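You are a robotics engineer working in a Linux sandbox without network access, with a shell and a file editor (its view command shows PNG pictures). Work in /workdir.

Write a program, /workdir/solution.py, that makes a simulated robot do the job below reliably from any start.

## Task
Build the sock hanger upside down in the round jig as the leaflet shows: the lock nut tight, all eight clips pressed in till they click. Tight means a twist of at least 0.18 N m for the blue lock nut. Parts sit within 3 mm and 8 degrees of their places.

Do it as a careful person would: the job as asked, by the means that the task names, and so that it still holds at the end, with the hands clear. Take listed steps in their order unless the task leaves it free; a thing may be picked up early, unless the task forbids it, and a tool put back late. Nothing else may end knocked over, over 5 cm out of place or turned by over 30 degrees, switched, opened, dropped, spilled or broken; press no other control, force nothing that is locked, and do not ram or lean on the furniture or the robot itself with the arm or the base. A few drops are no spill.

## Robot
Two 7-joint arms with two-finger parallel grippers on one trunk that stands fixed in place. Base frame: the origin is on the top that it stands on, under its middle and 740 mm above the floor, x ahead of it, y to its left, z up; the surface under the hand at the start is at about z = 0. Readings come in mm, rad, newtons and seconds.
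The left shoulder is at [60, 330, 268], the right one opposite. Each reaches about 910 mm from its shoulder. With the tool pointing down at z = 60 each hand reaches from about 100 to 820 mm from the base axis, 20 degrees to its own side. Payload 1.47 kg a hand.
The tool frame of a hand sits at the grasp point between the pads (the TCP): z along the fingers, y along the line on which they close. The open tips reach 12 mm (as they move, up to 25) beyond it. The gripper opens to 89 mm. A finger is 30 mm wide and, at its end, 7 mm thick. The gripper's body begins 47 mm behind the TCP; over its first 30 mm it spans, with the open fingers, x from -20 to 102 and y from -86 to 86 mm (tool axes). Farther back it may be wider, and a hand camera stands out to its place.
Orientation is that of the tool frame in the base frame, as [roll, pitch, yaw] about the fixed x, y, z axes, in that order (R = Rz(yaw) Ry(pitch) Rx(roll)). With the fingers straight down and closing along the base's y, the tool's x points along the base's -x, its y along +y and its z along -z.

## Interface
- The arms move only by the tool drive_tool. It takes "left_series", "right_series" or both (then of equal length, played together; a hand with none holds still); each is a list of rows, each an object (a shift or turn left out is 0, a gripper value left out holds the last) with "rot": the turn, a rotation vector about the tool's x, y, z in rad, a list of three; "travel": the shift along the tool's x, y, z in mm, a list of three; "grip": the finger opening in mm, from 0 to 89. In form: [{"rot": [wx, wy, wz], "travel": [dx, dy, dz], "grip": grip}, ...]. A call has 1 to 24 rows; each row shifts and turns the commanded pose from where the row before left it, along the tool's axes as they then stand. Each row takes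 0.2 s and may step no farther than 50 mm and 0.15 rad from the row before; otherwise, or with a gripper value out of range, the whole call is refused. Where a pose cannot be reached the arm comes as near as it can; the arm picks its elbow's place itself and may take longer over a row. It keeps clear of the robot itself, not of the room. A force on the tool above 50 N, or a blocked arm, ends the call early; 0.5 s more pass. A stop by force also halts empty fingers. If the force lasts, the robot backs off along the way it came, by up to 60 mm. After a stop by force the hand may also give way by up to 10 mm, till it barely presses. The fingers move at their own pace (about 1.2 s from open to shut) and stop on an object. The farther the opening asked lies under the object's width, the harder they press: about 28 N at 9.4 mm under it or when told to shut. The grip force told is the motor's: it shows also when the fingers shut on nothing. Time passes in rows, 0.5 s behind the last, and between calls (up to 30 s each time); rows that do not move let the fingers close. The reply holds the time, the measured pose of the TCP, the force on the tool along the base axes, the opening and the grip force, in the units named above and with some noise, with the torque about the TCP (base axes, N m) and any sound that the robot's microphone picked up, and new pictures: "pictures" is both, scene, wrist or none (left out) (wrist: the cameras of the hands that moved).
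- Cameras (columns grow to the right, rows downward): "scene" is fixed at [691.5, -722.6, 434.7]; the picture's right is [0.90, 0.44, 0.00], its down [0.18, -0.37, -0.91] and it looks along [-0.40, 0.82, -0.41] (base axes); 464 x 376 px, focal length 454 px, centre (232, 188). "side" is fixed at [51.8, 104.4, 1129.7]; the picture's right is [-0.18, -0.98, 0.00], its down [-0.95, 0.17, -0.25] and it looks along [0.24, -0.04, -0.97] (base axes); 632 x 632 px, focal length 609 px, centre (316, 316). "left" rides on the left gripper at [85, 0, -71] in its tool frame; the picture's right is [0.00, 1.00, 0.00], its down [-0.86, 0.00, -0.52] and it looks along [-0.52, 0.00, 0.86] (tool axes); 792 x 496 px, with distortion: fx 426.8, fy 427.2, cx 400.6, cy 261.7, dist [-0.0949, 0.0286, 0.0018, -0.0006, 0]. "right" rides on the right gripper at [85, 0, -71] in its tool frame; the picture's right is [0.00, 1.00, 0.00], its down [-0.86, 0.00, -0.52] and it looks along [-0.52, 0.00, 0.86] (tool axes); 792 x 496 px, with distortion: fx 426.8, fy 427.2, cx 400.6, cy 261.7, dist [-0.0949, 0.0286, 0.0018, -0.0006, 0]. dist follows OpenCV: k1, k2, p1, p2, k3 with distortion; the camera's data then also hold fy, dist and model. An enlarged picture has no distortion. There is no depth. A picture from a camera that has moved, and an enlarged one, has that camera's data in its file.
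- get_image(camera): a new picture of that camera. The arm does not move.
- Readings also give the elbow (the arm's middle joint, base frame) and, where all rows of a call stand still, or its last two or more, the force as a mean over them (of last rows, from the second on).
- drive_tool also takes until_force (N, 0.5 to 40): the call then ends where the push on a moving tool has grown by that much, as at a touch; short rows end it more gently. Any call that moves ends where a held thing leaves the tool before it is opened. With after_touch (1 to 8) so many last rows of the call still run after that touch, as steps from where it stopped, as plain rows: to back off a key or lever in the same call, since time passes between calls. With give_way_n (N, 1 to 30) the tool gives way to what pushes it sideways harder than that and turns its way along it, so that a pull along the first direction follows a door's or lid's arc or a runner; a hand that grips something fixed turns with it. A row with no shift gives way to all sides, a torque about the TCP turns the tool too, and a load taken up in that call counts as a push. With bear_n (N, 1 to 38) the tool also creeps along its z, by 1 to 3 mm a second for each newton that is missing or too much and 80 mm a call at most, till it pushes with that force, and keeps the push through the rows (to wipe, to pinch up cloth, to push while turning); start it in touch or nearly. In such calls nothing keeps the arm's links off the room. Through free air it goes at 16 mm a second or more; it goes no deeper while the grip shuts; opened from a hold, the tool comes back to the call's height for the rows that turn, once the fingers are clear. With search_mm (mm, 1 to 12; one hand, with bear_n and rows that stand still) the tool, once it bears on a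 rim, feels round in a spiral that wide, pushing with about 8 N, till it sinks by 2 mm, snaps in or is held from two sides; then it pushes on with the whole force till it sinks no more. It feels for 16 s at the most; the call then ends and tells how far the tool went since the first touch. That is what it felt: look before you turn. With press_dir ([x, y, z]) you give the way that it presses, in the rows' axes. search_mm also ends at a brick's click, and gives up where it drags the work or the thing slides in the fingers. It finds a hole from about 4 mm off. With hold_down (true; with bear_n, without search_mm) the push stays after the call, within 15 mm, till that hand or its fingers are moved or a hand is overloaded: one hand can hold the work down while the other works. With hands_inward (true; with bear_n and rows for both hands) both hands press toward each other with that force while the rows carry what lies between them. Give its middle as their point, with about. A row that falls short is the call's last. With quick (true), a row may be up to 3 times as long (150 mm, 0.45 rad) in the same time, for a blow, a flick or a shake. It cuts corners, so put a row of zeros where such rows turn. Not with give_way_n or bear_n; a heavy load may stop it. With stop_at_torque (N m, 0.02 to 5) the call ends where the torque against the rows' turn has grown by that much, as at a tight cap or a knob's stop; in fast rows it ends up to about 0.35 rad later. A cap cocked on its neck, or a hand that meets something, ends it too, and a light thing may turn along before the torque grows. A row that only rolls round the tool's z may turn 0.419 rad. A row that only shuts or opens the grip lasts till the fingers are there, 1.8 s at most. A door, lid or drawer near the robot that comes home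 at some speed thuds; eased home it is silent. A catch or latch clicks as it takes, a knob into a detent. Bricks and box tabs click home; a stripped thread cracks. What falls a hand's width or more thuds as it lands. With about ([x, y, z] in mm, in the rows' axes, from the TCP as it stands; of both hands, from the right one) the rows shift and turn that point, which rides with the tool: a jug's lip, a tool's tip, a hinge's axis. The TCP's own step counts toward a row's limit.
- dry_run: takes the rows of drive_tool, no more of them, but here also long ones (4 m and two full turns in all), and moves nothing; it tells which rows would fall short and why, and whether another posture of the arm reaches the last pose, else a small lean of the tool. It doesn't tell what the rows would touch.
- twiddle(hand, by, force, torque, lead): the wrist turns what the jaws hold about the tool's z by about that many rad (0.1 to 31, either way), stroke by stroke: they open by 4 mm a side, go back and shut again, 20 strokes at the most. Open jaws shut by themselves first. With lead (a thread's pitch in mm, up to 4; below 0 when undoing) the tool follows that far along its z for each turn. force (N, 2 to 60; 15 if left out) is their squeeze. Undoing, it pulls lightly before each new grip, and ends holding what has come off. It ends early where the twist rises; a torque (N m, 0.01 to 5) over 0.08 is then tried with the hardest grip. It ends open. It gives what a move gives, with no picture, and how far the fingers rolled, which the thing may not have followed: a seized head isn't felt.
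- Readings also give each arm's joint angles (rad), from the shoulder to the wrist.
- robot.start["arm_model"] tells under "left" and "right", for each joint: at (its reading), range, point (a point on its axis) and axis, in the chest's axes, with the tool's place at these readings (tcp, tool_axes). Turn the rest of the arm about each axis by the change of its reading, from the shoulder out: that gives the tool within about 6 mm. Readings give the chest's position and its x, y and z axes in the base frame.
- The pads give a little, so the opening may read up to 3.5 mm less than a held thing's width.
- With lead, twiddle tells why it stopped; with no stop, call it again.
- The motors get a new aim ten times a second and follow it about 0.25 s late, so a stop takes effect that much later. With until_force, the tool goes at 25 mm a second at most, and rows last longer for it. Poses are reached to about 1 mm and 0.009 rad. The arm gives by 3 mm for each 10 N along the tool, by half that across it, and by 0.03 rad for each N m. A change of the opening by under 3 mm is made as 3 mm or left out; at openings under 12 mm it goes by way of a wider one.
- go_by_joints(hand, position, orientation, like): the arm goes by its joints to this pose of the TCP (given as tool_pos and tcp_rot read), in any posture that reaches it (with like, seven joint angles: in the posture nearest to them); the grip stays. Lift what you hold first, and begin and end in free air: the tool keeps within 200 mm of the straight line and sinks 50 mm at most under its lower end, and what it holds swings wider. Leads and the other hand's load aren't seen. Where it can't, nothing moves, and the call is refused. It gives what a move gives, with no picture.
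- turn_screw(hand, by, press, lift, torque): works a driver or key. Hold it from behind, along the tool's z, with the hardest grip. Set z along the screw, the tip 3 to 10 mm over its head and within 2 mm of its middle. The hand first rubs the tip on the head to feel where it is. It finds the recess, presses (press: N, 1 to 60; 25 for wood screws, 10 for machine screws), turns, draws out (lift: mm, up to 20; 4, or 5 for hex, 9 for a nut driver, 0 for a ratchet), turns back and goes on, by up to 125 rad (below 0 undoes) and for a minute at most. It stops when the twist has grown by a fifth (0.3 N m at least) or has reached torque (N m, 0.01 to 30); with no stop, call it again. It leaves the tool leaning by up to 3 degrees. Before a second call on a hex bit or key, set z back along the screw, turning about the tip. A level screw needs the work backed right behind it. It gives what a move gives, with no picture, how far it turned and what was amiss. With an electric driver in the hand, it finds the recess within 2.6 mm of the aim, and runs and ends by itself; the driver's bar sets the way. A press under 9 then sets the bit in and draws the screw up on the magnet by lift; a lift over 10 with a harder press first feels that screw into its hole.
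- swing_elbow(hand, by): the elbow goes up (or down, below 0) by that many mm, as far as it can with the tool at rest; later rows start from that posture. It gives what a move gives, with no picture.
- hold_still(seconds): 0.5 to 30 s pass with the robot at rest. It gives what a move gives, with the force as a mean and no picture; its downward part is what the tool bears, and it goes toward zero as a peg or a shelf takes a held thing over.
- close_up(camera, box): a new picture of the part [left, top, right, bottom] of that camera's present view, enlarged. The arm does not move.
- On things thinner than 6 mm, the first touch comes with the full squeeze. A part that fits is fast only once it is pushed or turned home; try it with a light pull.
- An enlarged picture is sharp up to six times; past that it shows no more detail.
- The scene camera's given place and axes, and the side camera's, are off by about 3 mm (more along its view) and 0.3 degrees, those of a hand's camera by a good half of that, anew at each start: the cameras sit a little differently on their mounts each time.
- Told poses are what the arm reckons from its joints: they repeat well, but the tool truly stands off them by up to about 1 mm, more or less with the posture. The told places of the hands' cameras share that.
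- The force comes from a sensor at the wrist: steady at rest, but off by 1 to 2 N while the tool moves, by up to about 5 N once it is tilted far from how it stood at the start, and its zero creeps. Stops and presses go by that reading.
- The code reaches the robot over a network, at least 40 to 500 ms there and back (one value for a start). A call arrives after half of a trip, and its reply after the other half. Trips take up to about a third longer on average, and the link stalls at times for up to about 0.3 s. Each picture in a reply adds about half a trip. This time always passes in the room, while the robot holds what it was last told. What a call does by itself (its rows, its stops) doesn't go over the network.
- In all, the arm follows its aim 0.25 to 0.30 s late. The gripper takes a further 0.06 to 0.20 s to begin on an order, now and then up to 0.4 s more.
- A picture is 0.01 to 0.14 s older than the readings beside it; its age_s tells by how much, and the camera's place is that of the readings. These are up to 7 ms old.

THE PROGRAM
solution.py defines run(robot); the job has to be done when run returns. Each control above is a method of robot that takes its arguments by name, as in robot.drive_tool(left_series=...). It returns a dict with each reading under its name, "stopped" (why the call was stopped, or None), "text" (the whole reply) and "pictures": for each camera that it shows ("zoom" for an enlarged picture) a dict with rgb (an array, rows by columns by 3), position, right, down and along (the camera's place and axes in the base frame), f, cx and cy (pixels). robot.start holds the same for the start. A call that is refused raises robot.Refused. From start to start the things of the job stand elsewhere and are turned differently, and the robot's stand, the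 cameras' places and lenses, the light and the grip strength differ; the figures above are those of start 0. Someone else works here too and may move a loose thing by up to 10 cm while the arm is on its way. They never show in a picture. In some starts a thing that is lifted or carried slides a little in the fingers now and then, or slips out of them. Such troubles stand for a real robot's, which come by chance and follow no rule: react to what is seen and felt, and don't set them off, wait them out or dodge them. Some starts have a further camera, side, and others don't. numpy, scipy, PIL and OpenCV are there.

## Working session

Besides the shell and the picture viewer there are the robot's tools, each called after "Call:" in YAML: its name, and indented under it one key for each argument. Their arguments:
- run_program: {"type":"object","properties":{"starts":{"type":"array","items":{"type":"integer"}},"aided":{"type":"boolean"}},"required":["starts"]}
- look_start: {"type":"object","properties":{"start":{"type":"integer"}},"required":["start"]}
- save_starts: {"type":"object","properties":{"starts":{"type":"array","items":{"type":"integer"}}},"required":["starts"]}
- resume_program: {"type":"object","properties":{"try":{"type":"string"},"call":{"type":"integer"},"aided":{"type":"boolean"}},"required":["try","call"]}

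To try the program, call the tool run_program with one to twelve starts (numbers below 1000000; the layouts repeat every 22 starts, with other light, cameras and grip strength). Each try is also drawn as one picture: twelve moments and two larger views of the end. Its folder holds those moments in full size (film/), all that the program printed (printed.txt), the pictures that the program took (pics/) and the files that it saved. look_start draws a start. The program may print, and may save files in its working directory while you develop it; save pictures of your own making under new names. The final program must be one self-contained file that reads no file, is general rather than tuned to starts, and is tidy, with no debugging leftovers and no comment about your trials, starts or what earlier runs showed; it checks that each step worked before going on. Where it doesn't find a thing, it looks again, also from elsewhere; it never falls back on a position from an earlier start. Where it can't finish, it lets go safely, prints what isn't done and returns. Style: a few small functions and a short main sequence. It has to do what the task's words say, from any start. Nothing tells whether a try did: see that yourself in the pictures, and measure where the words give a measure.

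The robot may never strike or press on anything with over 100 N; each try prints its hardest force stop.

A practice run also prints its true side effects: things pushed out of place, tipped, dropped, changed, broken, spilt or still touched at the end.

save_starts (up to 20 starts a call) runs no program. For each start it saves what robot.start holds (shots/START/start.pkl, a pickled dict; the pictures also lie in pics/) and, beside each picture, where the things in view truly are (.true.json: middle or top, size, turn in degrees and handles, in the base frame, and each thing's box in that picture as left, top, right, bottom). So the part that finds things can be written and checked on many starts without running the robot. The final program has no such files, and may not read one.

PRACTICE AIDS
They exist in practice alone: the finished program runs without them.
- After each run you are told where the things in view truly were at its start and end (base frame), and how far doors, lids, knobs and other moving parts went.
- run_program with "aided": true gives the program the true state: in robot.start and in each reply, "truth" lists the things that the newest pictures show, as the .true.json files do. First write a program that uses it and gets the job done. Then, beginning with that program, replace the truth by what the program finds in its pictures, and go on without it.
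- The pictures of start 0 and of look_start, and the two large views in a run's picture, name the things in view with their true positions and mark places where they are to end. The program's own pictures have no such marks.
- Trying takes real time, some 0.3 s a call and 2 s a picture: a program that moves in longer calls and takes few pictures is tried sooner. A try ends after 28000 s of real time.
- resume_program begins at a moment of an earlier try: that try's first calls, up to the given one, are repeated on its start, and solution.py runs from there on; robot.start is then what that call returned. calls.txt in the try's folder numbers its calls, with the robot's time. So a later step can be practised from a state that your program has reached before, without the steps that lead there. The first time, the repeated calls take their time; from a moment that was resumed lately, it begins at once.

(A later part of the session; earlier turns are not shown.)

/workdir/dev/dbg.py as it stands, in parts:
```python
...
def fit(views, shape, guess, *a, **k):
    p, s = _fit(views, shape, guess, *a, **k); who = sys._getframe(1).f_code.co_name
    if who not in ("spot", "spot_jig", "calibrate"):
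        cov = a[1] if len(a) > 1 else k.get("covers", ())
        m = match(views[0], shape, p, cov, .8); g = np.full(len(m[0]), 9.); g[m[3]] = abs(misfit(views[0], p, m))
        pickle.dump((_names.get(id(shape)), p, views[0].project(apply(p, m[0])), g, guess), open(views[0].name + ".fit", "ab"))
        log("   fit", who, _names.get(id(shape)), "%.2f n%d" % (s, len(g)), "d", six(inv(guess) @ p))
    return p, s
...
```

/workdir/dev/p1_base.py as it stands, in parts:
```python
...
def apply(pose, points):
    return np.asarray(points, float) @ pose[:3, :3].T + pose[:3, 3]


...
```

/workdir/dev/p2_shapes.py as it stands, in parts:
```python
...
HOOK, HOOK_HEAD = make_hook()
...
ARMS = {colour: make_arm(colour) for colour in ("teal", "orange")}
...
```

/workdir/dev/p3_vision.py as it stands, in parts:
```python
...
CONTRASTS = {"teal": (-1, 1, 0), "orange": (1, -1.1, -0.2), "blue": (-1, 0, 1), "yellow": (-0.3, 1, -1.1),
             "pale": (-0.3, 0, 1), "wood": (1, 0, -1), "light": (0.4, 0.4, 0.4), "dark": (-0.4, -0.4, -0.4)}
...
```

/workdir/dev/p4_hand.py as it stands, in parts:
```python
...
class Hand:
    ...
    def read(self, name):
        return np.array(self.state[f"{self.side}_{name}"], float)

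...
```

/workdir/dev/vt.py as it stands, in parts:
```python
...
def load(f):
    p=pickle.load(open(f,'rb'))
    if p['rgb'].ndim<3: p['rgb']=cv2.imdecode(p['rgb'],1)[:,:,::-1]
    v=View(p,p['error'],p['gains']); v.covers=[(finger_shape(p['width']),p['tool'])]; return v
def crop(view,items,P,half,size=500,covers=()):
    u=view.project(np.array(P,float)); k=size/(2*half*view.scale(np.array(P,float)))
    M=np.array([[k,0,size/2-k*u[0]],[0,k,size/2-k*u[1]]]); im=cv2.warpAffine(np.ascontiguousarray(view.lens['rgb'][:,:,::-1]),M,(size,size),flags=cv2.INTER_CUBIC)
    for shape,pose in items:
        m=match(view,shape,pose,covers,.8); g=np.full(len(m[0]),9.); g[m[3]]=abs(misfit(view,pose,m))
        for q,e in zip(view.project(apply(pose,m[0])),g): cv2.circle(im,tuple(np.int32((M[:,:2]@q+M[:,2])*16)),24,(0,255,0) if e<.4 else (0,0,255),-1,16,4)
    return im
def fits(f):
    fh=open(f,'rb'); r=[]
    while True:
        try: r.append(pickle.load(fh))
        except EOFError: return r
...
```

```bash
cd /workdir; cat dev/p6_bench.py dev/p7_job.py dev/dbg.py
```

```text
# ---------------------------------------------------------------- finding the jig

def find_jig(hand):
    """The jig's rough pose, from the first picture that shows it well."""
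    view = hand.look()
    for y in (0, 200, -100, None):
        pose, score = spot_jig(view)
        if score > 0.7:
            return pose
        if y is not None:
            hand.travel(tool_down((450, y * hand.sign, 330), 0), 330)
            view = hand.look()
    raise Trouble("the jig was not found")


def calibrate(hand, jig):
    """Looks at the jig from all sides, and fits its pose together with the camera's mounting error."""
    views, azimuth = [], bearing(jig[:3, 3] - hand.shoulder)
    for twist, aside, distance in ((-2.1, -60, 200), (-1.0, 60, 260), (0, -60, 260), (1.0, 60, 190), (2.1, 0, 220)):
        point = apply(jig, (0, 0, JIG_TOP)) + aside * unit(azimuth + twist + np.pi / 2)
        hand.travel(hand.viewpoint(point, distance, azimuth + twist), 145)
        views.append(hand.look())
    guesses = [[fit([view], JIG, jig @ level((0, 0, 0), yaw), reach=8) for view in views] for yaw in (0, np.pi / 2)]
    fits = max(guesses, key=lambda fits: sum(score for _, score in fits))
    if min(score for _, score in fits) < 0.6:
        raise Trouble("the jig could not be measured")
    matches = [match(view, JIG, pose, (), 1.5) for view, (pose, _) in zip(views, fits)]

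    def jig_at(values):
        return level(fits[0][0][:3, 3] * (1, 1, 0) + values[:3], yaw_of(fits[0][0]) + values[3])

    def errors(values):
        mounting = pose_of(values[4:7], values[7:])
        gaps = [misfit(view, jig_at(values), m, view.told @ mounting) for view, m in zip(views, matches)]
        return np.r_[softened(np.concatenate(gaps), 0.3), values[2], values[4:7] / 5, values[7:] * 60]
    values = least_squares(errors, np.zeros(10), x_scale=[1, 1, 1, 0.01, 1, 1, 1, 0.01, 0.01, 0.01]).x
    hand.jig, hand.camera_error = jig_at(values), values[4:]


# ---------------------------------------------------------------- the bench

LOW, HIGH = 140.0, 190.0
FIRM, SLID = (3, 0.5, 0.05, 0.002, 0.002, 0.05), (3, 0.5, 3, 0.01, 0.1, 0.05)


class Bench:
    """What is known of the room: loose parts in the base frame, built ones in the jig's frame."""

    def __init__(self, robot):
        self.hands = {side: Hand(robot, side) for side in ("left", "right")}
        self.fixtures = [(COLUMN, level(place)) for place in [(15, 0, 0)] + [h.shoulder for h in self.hands.values()]]
        self.loose, self.built, self.active, self.jig = [], [], None, None

    def hand_for(self, side):
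        """Hands the work over to one hand and takes the other out of its way."""
        hand = self.hands[side]
        if self.jig is None:
            self.jig = find_jig(hand)
        if hand is not self.active:
            self.hands["left" if side == "right" else "right"].park()
            self.active = hand
        hand.straighten()
        if hand.jig is None:
            calibrate(hand, self.jig)
        return hand

    def things(self, hand, without=None):
        """Everything that is known to stand in the room, as (shape, pose)."""
        return ([(JIG, hand.jig)] + self.fixtures + [(p.kind.shape, p.pose) for p in self.loose if p is not without]
                + [(p.kind.shape, hand.jig @ p.pose) for p in self.built if p is not without])

    def of_kind(self, parts, kind):
        return [part for part in parts if part.kind is kind]

    def missing(self, kind):
        return kind.count - len(self.of_kind(self.built, kind)) - len(self.of_kind(self.loose, kind))

    def survey(self, hand, kinds):
        """Looks over the hand's side of the table, from several places if need be, for the parts of these kinds."""
        self.loose = [part for part in self.loose if part.kind not in kinds]
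        centre, scores = hand.jig[:3, 3], {}

        def on_table(point):
            return 40 < point[0] < 720 and abs(point[1]) < 760 and norm((point - centre)[:2]) > 110

        for x, y, heading in ((490, 260, 0), (300, 420, 1.3), (330, 130, -1.2), (520, 120, 0.3), (420, 480, 0.4)):
            hand.travel(tool_down((x, centre[1] + y * hand.sign, 320), heading * hand.sign), 250)
            view = hand.look()
            view.covers += [(JIG, hand.jig)] + self.fixtures
            for kind in kinds:
                for pose, score in spot(view, kind.waiting, kind.colour, [(level((0, 0, kind.rest)), kind.waiting.folds)], on_table):
                    scores[Part(kind, pose)] = score
            self.loose = [part for part in self.loose if part.kind not in kinds]
            for part in sorted(scores, key=scores.get, reverse=True):
                twin = any(norm(middle_of(part) - middle_of(other)) < 16 for other in self.of_kind(self.loose, part.kind))
                if not twin and self.missing(part.kind) > 0:
                    self.loose.append(part)
            if not any(self.missing(kind) for kind in kinds):
                break

    def strain(self, hand, tool, opening, cloud):
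        """How awkward a tool pose is: infinite where it is out of reach or the gripper would touch something."""
        twist = abs(hand.twist(tool))
        if twist > 2.75 or norm(hand.wrist(tool)[:2]) < 197:
            return np.inf
        boxes = gripper_boxes(opening)
        points = apply(inv(tool), cloud[norm(cloud - tool[:3, 3], axis=1) < 200])[:, None]
        gap = np.maximum(boxes[:, 0] - points, points - boxes[:, 1]).max(2).min(initial=20)
        toward_leaflet = tool[2, 3] < 60 and tool[0, 3] > hand.jig[0, 3] + 70 and tool[0, 0] > 0.3
        return np.inf if gap < 0.9 else 4 / gap + 4 * max(twist - 2.2, 0) + 3 * toward_leaflet

    def cloud(self, hand, around, without=None):
        points = np.vstack([apply(pose, shape.cloud) for shape, pose in self.things(hand, without)])
        return points[norm(points - around, axis=1) < 190]

    def plan(self, hand, part, seats):
        """The (cost, grasp, seat) that takes a part to one of the seats most easily, best first."""
        here, plans = self.cloud(hand, middle_of(part), part), []
        there = self.cloud(hand, apply(hand.jig @ seats[0], part.kind.shape.middle))
        for grasp in sorted(part.kind.grasps, key=lambda g: g.cost):
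            if len(plans) >= 4:
                break
            cost = grasp.cost + self.strain(hand, part.pose @ grasp.shut, grasp.opening, here)
            for seat in seats if cost < np.inf else ():
                total = cost + self.strain(hand, hand.jig @ seat @ grasp.sits, grasp.width + 6, there)
                plans += [(total, grasp, seat)] * int(total < np.inf)
        return sorted(plans, key=lambda plan: plan[0])

    def inspect(self, hand, part, view):
        """Measures a loose part from close by; False if it isn't where it was."""
        kind, covers = part.kind, self.things(hand, part)
        middle, turns = level(middle_of(part)), {CLIPS: np.arange(-3, 5) * np.pi / 8, HOOKS: [0]}.get(kind, [0, np.pi])
        fits = [fit([view], kind.waiting, middle @ level((0, 0, 0), turn) @ inv(middle) @ part.pose, covers=covers) for turn in turns]
        pose, score = max(fits, key=lambda f: f[1] - 0.02 * abs(wrap(yaw_of(f[0]) - yaw_of(part.pose))))
        part.pose = level((*pose[:2, 3], kind.rest), yaw_of(pose))
        return score > 0.5

    def take(self, hand, kind, seats):
        """Picks up a part of a kind so that it can go to one of the seats: (grasp, seat)."""
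        choices = [(plan[0], part) for part in self.of_kind(self.loose, kind) for plan in self.plan(hand, part, seats)[:1]]
        if not choices:
            raise Trouble(f"no {kind.name} can be taken")
        part = min(choices, key=lambda choice: choice[0])[1]
        for _ in range(3):
            usable = (plan for plan in self.plan(hand, part, seats) if hand.reaches(part.pose @ plan[1].shut, LOW))
            _, grasp, seat = next(usable, (0, None, None))
            if grasp is None:
                raise Trouble(f"the {kind.name} is out of reach")
            planned = part.pose @ grasp.shut
            hand.grip(max(grasp.opening, 45))
            hand.travel(raised(planned, 50), LOW)
            if not self.inspect(hand, part, hand.look()):
                raise Trouble(f"the {kind.name} is not where it was")
            if norm((part.pose @ grasp.shut - planned)[:3, 3]) < 6 and abs(wrap(heading_of(part.pose @ grasp.shut) - heading_of(planned))) < 0.15:
                break
        goal = part.pose @ grasp.shut
        hand.grip(grasp.opening)
        hand.move(raised(goal, 28), step=10)
        if hand.move(goal, step=4, until_force=4):
            raise Trouble(f"the fingers met something at the {kind.name}")
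        hand.grip(0)
        if abs(hand.width - grasp.width + 1.2) > 2.5:
            raise Trouble(f"the fingers missed the {kind.name}")
        self.loose.remove(part)
        self.lift(hand, part)
        return grasp, seat

    def lift(self, hand, part):
        """Lifts a part clear, and draws it out from under the jig's rim."""
        outward = (middle_of(part) - hand.jig[:3, 3]) * (1, 1, 0)
        nearest = norm((apply(part.pose, part.kind.shape.vertices) - hand.jig[:3, 3])[:, :2], axis=1).min()
        hand.move(raised(hand.pose, 18 if part.kind is not HOOKS else 62), step=6)
        if nearest < JIG_RADIUS + 6:
            hand.move(shifted(hand.pose, outward / norm(outward) * 1.2 * (JIG_RADIUS + 8 - nearest)), step=8)

    def measure_load(self, hand, kind, held, view):
        """The held part's pose in the tool frame, from a picture."""
        axes = level((0, 0, 0), heading_of(hand.pose))
        guesses = [hand.pose @ held @ level((0, 0, 0), yaw) for yaw in (0, np.pi)[:1 + (kind is HOOKS)]]
        fits = [fit([view], kind.shape, guess, slack, reach=4, axes=axes) + (bonus, inv(guess) @ hand.pose @ held)
                for guess in guesses for slack, bonus in ((FIRM, 0.1), (SLID, 0))]
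        pose, score, _, back = max(fits, key=lambda f: f[1] + f[2])
        pose = pose @ back
        if score < 0.4:
            raise Trouble(f"the {kind.name} is not seen in the fingers")
        return inv(hand.pose) @ pose

    def measure_built(self, hand, view, parts, load=()):
        """Updates the jig's pose and the poses of some built parts from a picture; tells their lowest score."""
        things = self.things(hand)
        pose, score = fit([view], JIG, hand.jig, (1, 1, 0.3, 0.0005, 0.0005, 0.01), things[1:] + list(load), reach=2)
        jig, scores = pose if score > 0.6 else hand.jig, []
        for part in parts:
            shape = HOOK_HEAD if part.kind is HOOKS else part.kind.shape
            pose, score = fit([view], shape, jig @ part.pose, (3, 3, 0.02, 0.001, 0.001, 0.1), self.things(hand, part)[1:] + list(load), reach=3)
            if score > 0.5:
                part.pose = inv(jig) @ pose
            scores.append(score)
        return jig, min(scores, default=1)

    def bring(self, hand, kind, grasp, seat_of, guides):
        """Carries the held part to just over its seat and lines it up: (seat in the base frame, pose in the tool)."""
        held = inv(grasp.sits)
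        hand.travel(raised(hand.jig @ seat_of(), kind.entry + 12) @ inv(held), HIGH if kind in (HOOKS, CLIPS) else LOW)
        view = hand.look()
        held = self.measure_load(hand, kind, held, view)
        jig, _ = self.measure_built(hand, view, guides, [(kind.shape, hand.pose @ held)])
        seat = jig @ seat_of()
        for height in (7, 4.5, 2):
            hand.move(raised(seat, kind.entry + height) @ inv(held), step=5)
        return seat, held

    def lower(self, hand, seat, held, force=5):
        """Lowers the held part till it touches; tells how far above its seat it stopped."""
        hand.move(raised(seat, -3) @ inv(held), step=2, until_force=force)
        return (hand.pose @ held - seat)[2, 3]

    def release(self, hand, kind, grasp, seat):
        hand.grip(grasp.width + 7)
        hand.move(raised(hand.pose, 45), step=10)
        hand.grip(max(45, grasp.opening))
        self.built.append(Part(kind, seat))
        return self.measure_built(hand, hand.look(), self.built[-1:])[1]


def middle_of(part):
    return apply(part.pose, part.kind.shape.middle)


# ---------------------------------------------------------------- the job

def fit_hook(bench):
    hand = bench.hand_for("right")
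    bench.survey(hand, [HOOKS, HUBS, CLIPS])
    for part in bench.of_kind(bench.loose, HOOKS):
        bench.fixtures.append((Shape(STAND.solids[-1:]), part.pose))
    grasp, place = bench.take(hand, HOOKS, [level((0, 0, JIG_TOP), yaw) for yaw in (0, np.pi)])
    seat, held = bench.bring(hand, HOOKS, grasp, lambda: place, [])
    log("height", bench.lower(hand, seat, held))
    bench.release(hand, HOOKS, grasp, place)


def fit_hub(bench):
    hand, hook = bench.hand_for("right"), bench.built[0]
    grasp, place = bench.take(hand, HUBS, [level((0, 0, JIG_TOP + 4), yaw) for yaw in QUARTERS])
    def seat_of():
        return level((*hook.pose[:2, 3], JIG_TOP + 4), yaw_of(place))
    seat, held = bench.bring(hand, HUBS, grasp, seat_of, [])
    log("height", bench.lower(hand, seat, held))
    bench.release(hand, HUBS, grasp, seat_of())


def arm_seat(hub, spoke):
    colour, outward = spoke_colour(spoke), spoke * np.pi / 4
    pin = hub.pose[:3, 3] + PIN_CIRCLE * unit(outward + wrap(yaw_of(hub.pose), np.pi / 2))
    fork = (PIN_CIRCLE + arm_length(colour) - 19) * unit(outward)
    return level((*pin[:2], REST_TOP), bearing(fork - pin))


def fit_arm(bench, spoke):
    hand, hub, kind = bench.hand_for("left"), bench.built[1], ARM_KINDS[spoke_colour(spoke)]
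    grasp, _ = bench.take(hand, kind, [arm_seat(hub, spoke)])
    seat, held = bench.bring(hand, kind, grasp, lambda: arm_seat(hub, spoke), [hub])
    log("height", bench.lower(hand, seat, held))
    bench.release(hand, kind, grasp, arm_seat(hub, spoke))


def fit_nut(bench):
    hand, hub = bench.hand_for("left"), bench.built[1]
    away = bearing(hand.jig[:3, 3] - hand.shoulder) - yaw_of(hand.jig)
    grasp, place = bench.take(hand, NUTS, [level((0, 0, 80), yaw) for yaw in TWELFTHS])
    def seat_of():
        return level((*hub.pose[:2, 3], 80), yaw_of(place))
    seat, held = bench.bring(hand, NUTS, grasp, seat_of, [])
    log("height", bench.lower(hand, seat, held, 3))
    for k in range(10):
        r = hand.call("twiddle", hand="left", by=6.28, lead=3, torque=0.25)
        hand.look()
        if "twist" in r["text"] and k > 2:
            break
    bench.release(hand, NUTS, grasp, seat_of())


def fit_clip(bench, arm):
    hand = bench.hand_for("right")
    def socket():
        return arm.pose @ pose_of((arm_length(arm.kind.colour), 0, 15))
    grasp, place = bench.take(hand, CLIPS, [socket() @ level((0, 0, 0), yaw) for yaw in (0, np.pi)])
    def seat_of():
        return level(socket()[:3, 3], yaw_of(place))
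    seat, held = bench.bring(hand, CLIPS, grasp, seat_of, [arm])
    log("height", bench.lower(hand, seat, held))
    hand.move(raised(hand.pose, -18), step=1, until_force=36)
    log("pressed", (hand.pose @ held - seat)[2, 3])
    bench.release(hand, CLIPS, grasp, seat_of())


def attempt(bench, kinds, step, *arguments):
    for _ in range(3):
        try:
            return step(bench, *arguments)
        except Trouble:
            bench.survey(bench.active, kinds)
    raise Trouble("gave up")


def run(robot):
    bench = Bench(robot)
    attempt(bench, [HOOKS], fit_hook)
    attempt(bench, [HUBS], fit_hub)
    hand = bench.hand_for("left")
    lefts = [NUTS, *ARM_KINDS.values()]
    bench.survey(hand, lefts)
    for spoke in sorted(range(8), key=lambda k: (k % 2, -abs(np.cos(yaw_of(hand.jig) + k * np.pi / 4 - bearing(hand.jig[:3, 3] - hand.shoulder))))):
        attempt(bench, lefts, fit_arm, spoke)
    attempt(bench, lefts, fit_nut)
    for arm in bench.built[2:10]:
        attempt(bench, [CLIPS], fit_clip, arm)
    bench.active.park()


# ================================================================ development only
import pickle, sys, traceback, time
np.set_printoptions(precision=2, suppress=True, linewidth=200)
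_log = open("log.txt", "w"); _n = [0, 0]
def log(*a):
    print(*[round(float(x), 2) if isinstance(x, (float, np.floating)) else x for x in a], file=_log, flush=True)
def six(p): return "[%.2f %.2f %.2f | %.2f %.2f %.2f]" % (*p[:3, 3], *np.degrees(turn_of(p)))
_names = {id(v): k for k, v in list(globals().items()) if isinstance(v, Shape)}; _names.update({id(v): k for k, v in ARMS.items()})
_call = Hand.call
def call(self, control, **a):
    r = _call(self, control, **a); _n[1] += 1
    rows = a.get(self.side + "_series", []); extra = {k: v for k, v in a.items() if "series" not in k}
    snd = [l for l in r["text"].split("\n") if not l.startswith(("left", "right", "chest", "time_s", "head")) and l.strip()]
    if r["stopped"] or snd or set(extra) - {"pictures"} or any(x.get("grip")==0 for x in rows):
        log("  .", self.side[0], r["time_s"], control[:5], len(rows), extra, self.read("tool_pos"), "F", self.read("ft_force"), "T", self.read("torque"), "w", self.width, "J3 %.1f" % self.read("joint angles")[2], " ".join(snd).replace("the force on the tool changed by as much as was asked; the commanded pose now lies on the row's line, as far along as the tool got","TOUCH")[:600])
    return r
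Hand.call = call
_look = Hand.look
def look(self):
    v = _look(self); _n[0] += 1; v.name = "v%03d" % _n[0]
    p = dict(v.lens); p.update(error=self.camera_error, gains=self.gains, tool=self.pose, width=self.width, jig=self.jig)
    p["rgb"] = cv2.imencode(".png", p["rgb"][:, :, ::-1])[1]; pickle.dump(p, open(v.name + ".pkl", "wb"))
    log("look", v.name, self.side, self.state["time_s"], self.read("tool_pos"), "hd %.0f" % np.degrees(heading_of(self.pose)), "J", self.read("joint angles").round(1))
    return v
Hand.look = look
_fit = fit
def fit(views, shape, guess, *a, **k):
    p, s = _fit(views, shape, guess, *a, **k); who = sys._getframe(1).f_code.co_name
    if who not in ("spot", "spot_jig", "calibrate"):
        cov = a[1] if len(a) > 1 else k.get("covers", ())
        m = match(views[0], shape, p, cov, .8); g = np.full(len(m[0]), 9.); g[m[3]] = abs(misfit(views[0], p, m))
        pickle.dump((_names.get(id(shape)), p, views[0].project(apply(p, m[0])), g, guess), open(views[0].name + ".fit", "ab"))
        log("   fit", who, _names.get(id(shape)), "%.2f n%d" % (s, len(g)), "d", six(inv(guess) @ p))
    return p, s
def traced(cls, name, after):
    f = getattr(cls, name) if cls else globals()[name]
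    def g(*a, **k):
        r = f(*a, **k); after(r, *a, **k); return r
    setattr(cls, name, g) if cls else globals().__setitem__(name, g)
traced(None, "calibrate", lambda r, h, j: log("calib", h.side, six(h.jig), h.camera_error[:3], h.camera_error[3:] * 1000))
traced(Bench, "survey", lambda r, b, h, k: log("survey", [(p.kind.name, *middle_of(p)[:2].round().tolist(), round(np.degrees(yaw_of(p.pose)))) for p in b.loose if p.kind in k]))
traced(Bench, "release", lambda r, b, *a: log("BUILT", b.built[-1].kind.name, six(b.built[-1].pose), r))
traced(Bench, "bring", lambda r, b, h, *a: log("   over", (h.pose @ r[1] - r[0])[:3, 3], np.degrees(turn_of(inv(r[0]) @ h.pose @ r[1]))))
traced(Hand, "reaches", lambda r, h, g, *a: log("   reaches", r, g[:3, 3], "twist %.2f tilt %.0f wrist %.0f" % (h.twist(g), 180 - np.degrees(tilt_of(g)), norm(h.wrist(g)[:2]))))
_init = Trouble.__init__
def init(self, *a): _init(self, *a); log("TROUBLE", *a)
Trouble.__init__ = init
_run = run
def run(robot):
    t = time.process_time()
    try: _run(robot)
    except Exception: log(traceback.format_exc()); print("EXC", traceback.format_exc()[-150:])
    log("cpu", time.process_time() - t)
```

```bash
cd /workdir; cat dev/show.py dev/vt.py; ls runs | tail -8; ls runs/013_start5 | grep -v '^v[0-9]' ; python3 dev/show.py 013_start3 1 1.5 33
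```

```text
# show.py run cols scale names...   (overlay of logged fits)
import sys,pickle,cv2,numpy as np,os
run,cols,sc=sys.argv[1],int(sys.argv[2]),float(sys.argv[3]); ims=[]
for n in sys.argv[4:]:
    r=run
    if ':' in n: r,n=n.split(':')
    f=f'/workdir/runs/{r}/v{int(n):03d}'; im=cv2.imdecode(pickle.load(open(f+'.pkl','rb'))['rgb'],1); im=cv2.resize(im,None,fx=sc,fy=sc,interpolation=3 if sc<1 else 2)
    if os.path.exists(f+'.fit') and not os.environ.get('RAW'):
        fh=open(f+'.fit','rb'); fits=[]
        while True:
            try: fits.append(pickle.load(fh))
            except EOFError: break
        best={}
        for x in fits:
            k=(x[0],tuple((x[1][:2,3]/25).round()))
            if k not in best or (x[3]<.4).mean()>(best[k][3]<.4).mean(): best[k]=x
        for x in best.values():
            for u,e in zip(x[2],x[3]): cv2.circle(im,tuple(np.int32(((u+.5)*sc-.5)*16)),14,(0,255,0) if e<.4 else (0,0,255),-1,16,4)
    cv2.putText(im,f'{r[-7:]} {n}',(4,14),0,.5,(255,255,255),1); ims.append(im)
while len(ims)%cols: ims.append(ims[0]*0)
cv2.imwrite('/tmp/a.png',np.vstack([np.hstack(ims[r:r+cols]) for r in range(0,len(ims),cols)]))
import pickle,json,glob,time,sys
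for f in ('p1_base','p2_shapes','p3_vision'): exec(open('/workdir/dev/%s.py'%f).read())
np.set_printoptions(precision=2,suppress=True,linewidth=150)
def draw(view,items,im=None,covers=()):
    im=view.lens['rgb'][:,:,::-1].copy() if im is None else im
    for shape,pose in items:
        m=match(view,shape,pose,covers,.8); g=np.full(len(m[0]),9.); g[m[3]]=abs(misfit(view,pose,m))
        for u,e in zip(view.project(apply(pose,m[0])),g): cv2.circle(im,tuple(np.int32(u*16)),12,(0,255,0) if e<.4 else (0,0,255),-1,16,4)
    return im
def load(f):
    p=pickle.load(open(f,'rb'))
    if p['rgb'].ndim<3: p['rgb']=cv2.imdecode(p['rgb'],1)[:,:,::-1]
    v=View(p,p['error'],p['gains']); v.covers=[(finger_shape(p['width']),p['tool'])]; return v
def crop(view,items,P,half,size=500,covers=()):
    u=view.project(np.array(P,float)); k=size/(2*half*view.scale(np.array(P,float)))
    M=np.array([[k,0,size/2-k*u[0]],[0,k,size/2-k*u[1]]]); im=cv2.warpAffine(np.ascontiguousarray(view.lens['rgb'][:,:,::-1]),M,(size,size),flags=cv2.INTER_CUBIC)
    for shape,pose in items:
        m=match(view,shape,pose,covers,.8); g=np.full(len(m[0]),9.); g[m[3]]=abs(misfit(view,pose,m))
        for q,e in zip(view.project(apply(pose,m[0])),g): cv2.circle(im,tuple(np.int32((M[:,:2]@q+M[:,2])*16)),24,(0,255,0) if e<.4 else (0,0,255),-1,16,4)
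    return im
def fits(f):
    fh=open(f,'rb'); r=[]
    while True:
        try: r.append(pickle.load(fh))
        except EOFError: return r
def tune(make,theta,cases,steps=(.6,.3,.15),free=None):
    """cases: [views, pose, slack, covers]"""
    theta=np.array(theta,float)
    def cost(t,update=False):
        sh=make(*t); tot=0
        for c in cases:
            p,_=fit(c[0],sh,c[1],c[2],c[3],reach=1.2)
            if update: c[1]=p
            for v in c[0]:
                m=match(v,sh,p,c[3],1.); g=np.full(len(m[0]),1.); g[m[3]]=abs(misfit(v,p,m)).clip(max=1)
                tot+=np.mean(g**2/(g**2+.3**2))
        return tot/len(cases)
    best=cost(theta,True); print('start',best)
    for s in steps:
        for i in range(len(theta)):
            for d in (1,-1):
                while True:
                    t=theta.copy(); t[i]+=d*s*(1 if free is None else free[i]); c=cost(t)
                    if c<best-1e-4: theta,best=t,c
                    else: break
        best=cost(theta,True); print(s,round(best,3),theta,flush=True)
    return theta
008_start3
009_start3
010_start3
011_start3
012_start3
013_start3
013_start5
013_start7
calls.txt
film
film.png
log.txt
pics
printed.txt
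solution.py
```

View /tmp/a.png

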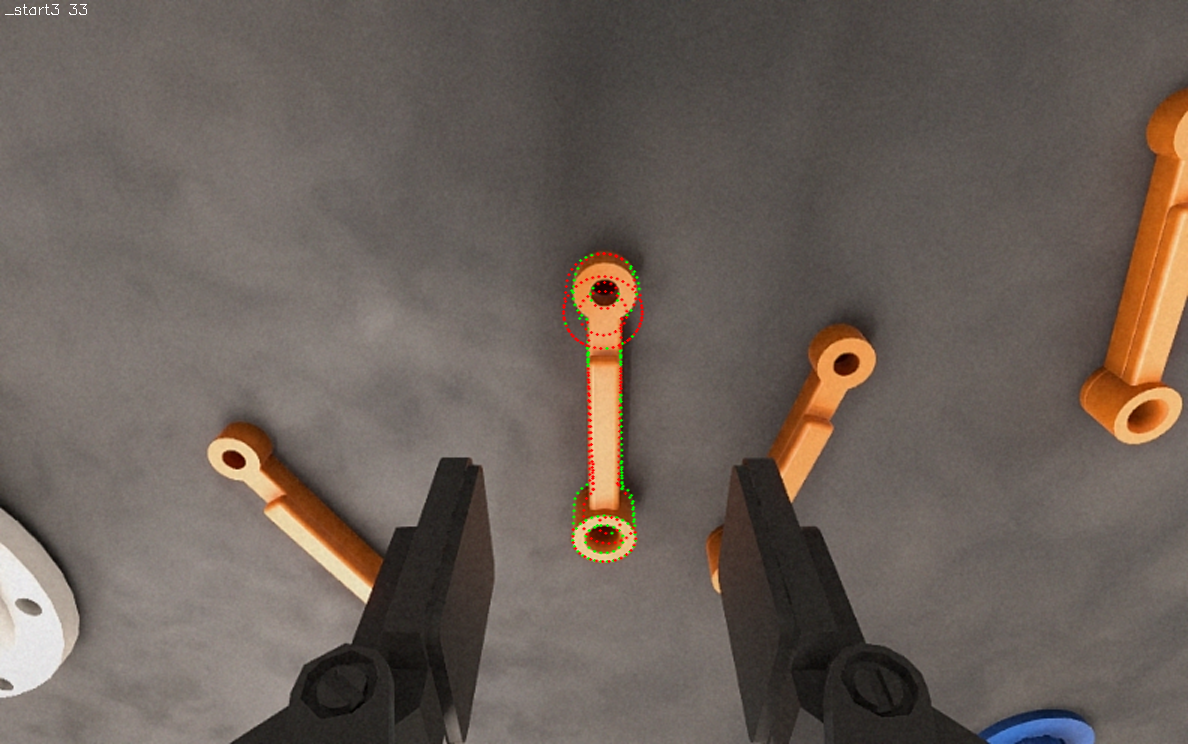

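```bash
cd /workdir; grep -A3 "look v033" runs/013_start3/log.txt | cut -c1-200; cat > /tmp/t.py <<'E'
exec(open('/workdir/dev/vt.py').read())
v=load('runs/013_start3/v033.pkl'); F=fits('runs/013_start3/v033.fit')
ims=[]
for c in [(1,-1.1,-.2),(1,-.5,-.55),(.7,0,-.7)]:
    CONTRASTS['orange']=c
    r=[fit([v],ARMS['orange'],f[4]) for f in F]; print(c,[round(x[1],2) for x in r])
    p=max(r,key=lambda x:x[1])[0]; print(p[:3,3])
    ims.append(crop(v,[(ARMS['orange'],p)],apply(p,(35,0,8)),50,520))
cv2.imwrite('/tmp/a.png',np.hstack(ims))
E
python3 /tmp/t.py
```

```text
look v033 left 278.0 [295.9 435.   76. ] hd 97 J [ 0.3 -0.6 -0.8  2.9 -0.7  0.8  1.8]
   fit inspect orange 0.48 n179 d [-0.04 0.58 0.20 | 0.00 -0.03 0.05]
   fit inspect orange 0.25 n192 d [0.12 -1.99 0.03 | 0.00 -0.00 1.48]
TROUBLE the orange arm is not where it was
(1, -1.1, -0.2) [0.48, 0.25]
[292.75 461.63   0.23]
(1, -0.5, -0.55) [0.77, 0.3]
[292.79 461.82   0.33]
(0.7, 0, -0.7) [0.84, 0.3]
[292.77 461.84   0.34]
```

View /tmp/a.png

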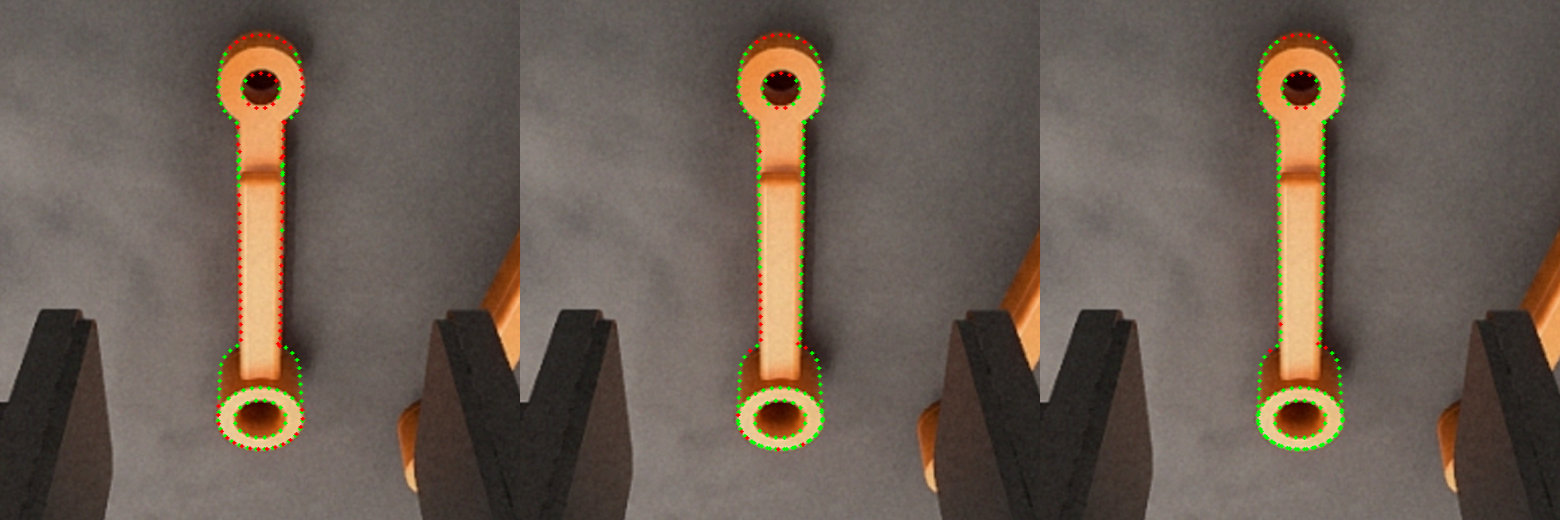

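```bash
cd /workdir; grep -n "twidd" runs/013_start5/log.txt | cut -c1-330 | head -8; grep -E "BUILT|height|pressed|snap" runs/013_start5/log.txt | sed -e 's/{.*}//' | cut -c1-170
```

```text
214:  . l 465.2 twidd 0 {'hand': 'left', 'by': 6.28, 'lead': 3, 'torque': 0.25} [314.8  52.5 117.7] F [ 0.3 -0.1 -0.5] T [0.01 0.05 0.  ] w 42.5 J3 0.3 fingers rolled: 6.283 strokes: 3
216:  . l 494.9 twidd 0 {'hand': 'left', 'by': 6.28, 'lead': 3, 'torque': 0.25} [314.4  52.6 116.2] F [ 0.2 -0.1 -0.3] T [0.02 0.03 0.  ] w 42.5 J3 0.2 fingers rolled: 6.283 strokes: 3
218:  . l 524.6 twidd 0 {'hand': 'left', 'by': 6.28, 'lead': 3, 'torque': 0.25} [314.7  52.2 114.2] F [ 0.1  0.1 -0.3] T [-0.01  0.01  0.  ] w 42.5 J3 0.2 fingers rolled: 6.283 strokes: 3
220:  . l 554.4 twidd 0 {'hand': 'left', 'by': 6.28, 'lead': 3, 'torque': 0.25} [315.4  52.1 112.4] F [ 0.1  0.  -0.2] T [0.   0.01 0.  ] w 42.5 J3 0.2 fingers rolled: 6.283 strokes: 3
222:  . l 584.4 twidd 0 {'hand': 'left', 'by': 6.28, 'lead': 3, 'torque': 0.25} [315.8  52.5 111.1] F [ 0.2  0.2 -0.5] T [-0.04  0.03  0.01] w 42.5 J3 0.2 fingers rolled: 6.283 strokes: 3
224:  . l 614.2 twidd 0 {'hand': 'left', 'by': 6.28, 'lead': 3, 'torque': 0.25} [314.6  53.5 109.3] F [ 0.4  0.1 -0.2] T [-0.01  0.06  0.  ] w 42.5 J3 0.2 fingers rolled: 6.283 strokes: 3
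226:  . l 636.6 twidd 0 {'hand': 'left', 'by': 6.28, 'lead': 3, 'torque': 0.25} [314.6  53.4 109.4] F [ 0.4  0.1 -0.2] T [-0.01  0.05  0.  ] w 42.5 J3 0.4 fingers rolled: 0.349 strokes: 2 stopped: the twist at the wrist rose to the torque asked for
height -2.31
BUILT hook [1.06 -0.02 58.00 | -0.00 0.00 0.73] 0.65
height -0.2
BUILT hub [1.84 -0.57 62.00 | 0.00 -0.00 89.99] 0.93
height -0.57
BUILT teal arm [23.27 -1.53 71.99 | 0.00 -0.01 0.72] 0.84
height -0.27
BUILT teal arm [-19.74 -1.24 72.01 | -0.01 0.00 179.30] 0.88
height -0.41
BUILT teal arm [1.74 -22.98 72.01 | 0.01 0.01 -91.35] 0.82
height 0.14
BUILT teal arm [0.86 21.02 71.99 | 0.01 -0.01 90.90] 0.94
height -0.1
BUILT orange arm [16.26 14.52 72.00 | 0.00 -0.01 46.10] 0.79
height -0.52
BUILT orange arm [-13.48 -17.10 72.01 | 0.01 0.00 -137.81] 0.9
height 0.04
BUILT orange arm [-14.31 13.83 72.00 | 0.01 -0.00 134.45] 0.82
height 0.23
BUILT orange arm [17.82 -15.27 72.00 | -0.00 -0.01 -47.14] 0.76
height 8.71
BUILT lock nut [3.08 -0.11 80.00 | 0.01 0.00 -89.45] 0.6
height 1.61
  . r 679.2 drive 18  [314.6 182.5 125.4] F [ -4.2 -10.   28.4] T [-0.43  0.13  0.  ] w 12.1 J3 0.7 heard: snap
pressed 0.11
BUILT clip [132.59 0.70 87.01 | -0.00 0.00 -0.64] 0.76
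height 5.2
  . r 715.5 drive 18  [316.2 -73.3 124.7] F [-7.4 -8.1 23.2] T [-0.45  0.23  0.01] w 12.1 J3 0.5 heard: snap
pressed -2.2
BUILT clip [-123.33 -0.67 86.99 | 0.00 0.00 -2.05] 0.78
height 0.85
  . r 755.6 drive 18  [444.5  51.1 124.6] F [-7.3 -7.5 27.4] T [-0.31  0.24  0.04] w 13.1 J3 0.4 heard: snap
pressed -0.65
BUILT clip [0.73 -128.86 86.99 | -0.00 -0.00 -91.18] 0.67
height 0.74
  . r 791.0 drive 18  [188.4  52.6 119.7] F [-4.  -7.7 28.7] T [-0.3   0.11 -0.03] w 13.7 J3 1.0 heard: snap
pressed -5.56
BUILT clip [-0.03 127.18 87.01 | -0.00 0.00 -88.95] 0.76
height 0.87
  . r 828.6 drive 18  [245.9 118.1 126.9] F [-0.1 -0.5  1.4] T [-0.04 -0.05  0.  ] w 12.1 J3 0.6 heard: snap stopped in row 18 (right hand): TOUCH
pressed -0.13
BUILT clip [65.13 67.28 87.00 | 0.00 0.00 46.12] 0.79
height 0.64
  . r 870.1 drive 19  [377.8 -11.4 126.3] F [-7.7 -8.  31.5] T [-0.4   0.26  0.06] w 12.1 J3 0.3 heard: snap
pressed -0.76
BUILT clip [-64.57 -63.60 86.99 | 0.00 0.00 41.01] 0.8
height 1.27
  . r 911.4 drive 18  [257.7  -8.6 128.4] F [-0.3  1.   1.3] T [-0.02 -0.01  0.04] w 12.1 J3 0.6 heard: snap stopped in row 16 (right hand): TOUCH
pressed 0.03
BUILT clip [-63.49 63.05 87.00 | -0.00 0.00 -46.89] 0.79
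height -0.15
  . r 951.7 drive 18  [388.6 123.4 128.1] F [-6.2 -8.9 30.4] T [-0.58  0.37  0.06] w 12.1 J3 0.5 heard: snap
pressed -1.5
BUILT clip [68.20 -67.87 87.00 | 0.00 0.00 -47.56] 0.78
```

```bash
cd /workdir; cat runs/013_start5/printed.txt | cut -c1-1500 | tail -30
```

```text
(no output)
```

```bash
cd /workdir; for s in 3 5 7; do awk '/survey/{f=1} f{print} /BUILT hub/{exit}' runs/013_start$s/log.txt | grep -v "^survey\|reaches" | cut -c1-190 | head -24; echo; done | head -52
```

```text
look v008 right 43.7 [ 490.3 -182.1  147.2] hd 122 J [ 0.4  0.1 -0.1  2.2 -0.   0.9 -1.8]
   fit inspect STAND 0.84 n206 d [1.40 0.21 0.09 | -0.02 0.03 -0.27]
  . r 48.3 drive 7 {'until_force': 4} [ 488.9 -180.2   97.7] F [ 0.2 -0.2  0.5] T [0.04 0.04 0.  ] w 28.8 J3 -0.1 
  . r 49.7 drive 1 {} [ 488.9 -180.2   97.8] F [ 0.1 -0.1  0.5] T [0.   0.04 0.  ] w 9.7 J3 -0.1 
look v009 right 57.7 [364.8  50.4 162.2] hd 90 J [ 0.7  0.1  0.2  2.1 -0.   0.9 -0.6]
   fit measure_load HOOK 0.62 n94 d [0.31 0.09 -0.00 | -0.03 0.01 0.42]
   fit measure_load HOOK 0.78 n91 d [-1.19 0.24 -2.38 | -0.32 -0.91 0.33]
   fit measure_load HOOK 0.50 n107 d [-0.43 -0.15 -0.00 | 0.03 -0.01 0.17]
   fit measure_load HOOK 0.62 n102 d [0.53 -0.28 -0.35 | 0.40 -2.18 0.44]
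   fit measure_built JIG 1.00 n446 d [0.31 0.21 0.01 | -0.00 0.00 -0.02]
   over [-0.1   0.29 55.24] [-0.3   0.06  0.24]
  . r 66.0 drive 24 {'until_force': 5} [364.5  51.6 108.6] F [0.  0.4 0. ] T [-0.05  0.    0.  ] w 9.7 J3 0.2 
  . r 67.8 drive 6 {'until_force': 5} [364.6  51.6  97.8] F [0.1 0.2 0.2] T [-0.02  0.02  0.  ] w 9.7 J3 0.2 
height -2.16
look v010 right 72.9 [365.5  51.8 142.5] hd 90 J [ 0.7  0.2  0.2  2.1 -0.1  0.9 -0.6]
   fit measure_built JIG 1.00 n463 d [0.29 0.57 0.00 | -0.01 0.00 -0.02]
   fit measure_built HOOK_HEAD 0.66 n82 d [0.46 0.22 -0.00 | -0.00 0.00 -0.52]
BUILT hook [0.46 0.22 58.00 | -0.00 0.00 -0.52] 0.66
look v011 right 80.0 [ 496.7 -301.4   72.3] hd 37 J [ 0.2  0.2 -0.2  2.4  0.   0.6 -0.6]
   fit inspect HUB 0.96 n211 d [0.27 1.74 -0.13 | -0.01 -0.02 0.03]
   fit inspect HUB 0.96 n211 d [-0.26 -1.74 -0.13 | 0.01 0.03 0.03]
  . r 84.4 drive 8 {'until_force': 4} [ 496.4 -300.1   22.4] F [ 0.  -0.2  0.4] T [0.04 0.   0.  ] w 73.1 J3 -0.2 
  . r 86.4 drive 1 {} [ 496.4 -300.1   22.7] F [-0.1 -0.1  0.4] T [0.01 0.   0.01] w 58.7 J3 -0.2 
look v012 right 94.0 [365.1  51.3 130.6] hd 90 J [ 0.7  0.2  0.2  2.1 -0.1  0.8 -0.6]

look v008 right 43.4 [ 391.8 -132.8  148.3] hd 91 J [ 0.3 -0.2  0.3  2.5  0.1  0.8 -1.1]
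   fit inspect STAND 0.83 n206 d [0.69 -0.20 0.01 | -0.01 0.03 0.29]
  . r 48.3 drive 7 {'until_force': 4} [ 392.8 -132.    96.9] F [ 0.  -0.1  0. ] T [0.02 0.   0.  ] w 29.2 J3 0.3 
  . r 49.8 drive 1 {} [ 392.4 -132.5   97.7] F [ 0.1 -0.3 -0.2] T [0.05 0.02 0.  ] w 9.5 J3 0.3 
look v009 right 57.6 [315.   50.1 162.7] hd 90 J [ 0.4  0.   0.5  2.2 -0.   0.9 -0.6]
   fit measure_load HOOK 0.65 n92 d [0.36 0.53 -0.00 | -0.01 0.01 0.19]
   fit measure_load HOOK 0.80 n93 d [-1.00 0.67 -2.16 | -0.22 -0.72 0.10]
   fit measure_load HOOK 0.52 n107 d [-0.45 -0.56 -0.01 | 0.00 -0.01 -0.06]
   fit measure_load HOOK 0.63 n111 d [1.12 -0.69 -2.40 | 0.15 0.97 -0.11]
   fit measure_built JIG 1.00 n448 d [0.16 0.30 -0.03 | -0.00 0.00 0.00]
   over [ 0.37  0.   55.18] [-0.42 -0.04  0.01]
  . r 66.0 drive 24 {'until_force': 5} [315.4  51.6 108.8] F [-0.1 -0.1 -0.1] T [ 0.01 -0.02 -0.01] w 9.5 J3 0.5 
  . r 67.8 drive 6 {'until_force': 5} [314.9  50.7  97.5] F [ 0.2 -0.2 -0.2] T [ 0.03  0.02 -0.01] w 9.5 J3 0.5 
height -2.31
look v010 right 72.8 [315.2  50.8 143.1] hd 90 J [ 0.5  0.1  0.5  2.2 -0.1  0.9 -0.5]
   fit measure_built JIG 1.00 n464 d [-0.04 0.10 0.00 | -0.00 0.00 0.02]
   fit measure_built HOOK_HEAD 0.65 n82 d [1.06 -0.02 -0.00 | -0.00 0.00 0.73]
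BUILT hook [1.06 -0.02 58.00 | -0.00 0.00 0.73] 0.65
look v011 right 79.8 [ 400.  -263.9   73.2] hd -6 J [-0.1 -0.1  0.2  2.7  0.1  0.6  0.3]
   fit inspect HUB 1.00 n211 d [0.36 0.75 -0.09 | -0.00 -0.02 -0.07]
   fit inspect HUB 1.00 n211 d [-0.36 -0.75 -0.09 | 0.00 0.02 -0.08]
  . r 84.3 drive 8 {'until_force': 4} [ 400.1 -262.8   22.7] F [-0.2  0.   0.2] T [ 0.   -0.04 -0.01] w 73.3 J3 0.2 
  . r 86.3 drive 1 {} [ 400.3 -262.7   23. ] F [ 0.  -0.1  0.3] T [ 0.01 -0.01  0.  ] w 58.9 J3 0.2 
look v012 right 96.3 [314.1  50.7 130.6] hd -180 J [ 0.5  0.1  0.5  2.2 -0.1  0.8 -2.1]

look v009 right 58.5 [ 447.1 -252.7  148.6] hd 66 J [ 0.5 -0.1 -0.3  2.4 -0.1  0.8 -0.9]
   fit inspect STAND 0.83 n206 d [-0.01 -0.47 0.01 | 0.01 0.04 0.13]
```

```bash
cd /workdir; cat > /tmp/t.py <<'E'
exec(open('/workdir/dev/vt.py').read())
ims=[];im2=[]
for s,n in ((3,9),(5,9),(7,10)):
    f=f'runs/013_start{s}/v{n:03d}'; v=load(f+'.pkl'); F=fits(f+'.fit'); k=0 if (F[0][3]<.4).mean()>(F[2][3]<.4).mean() else 2
    p=F[k][4]; ims.append(crop(v,[(HOOK,p)],apply(p,(0,0,-10)),38,440))
    f=f'runs/013_start{s}/v{n+1:03d}'; v=load(f+'.pkl'); F=fits(f+'.fit'); p=F[1][1]
    im2.append(crop(v,[(HOOK_HEAD,p)],apply(p,(0,0,15)),30,440))
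cv2.imwrite('/tmp/a.png',np.vstack([np.hstack(ims),np.hstack(im2)]))
E
python3 /tmp/t.py
```

```text
(no output)
```

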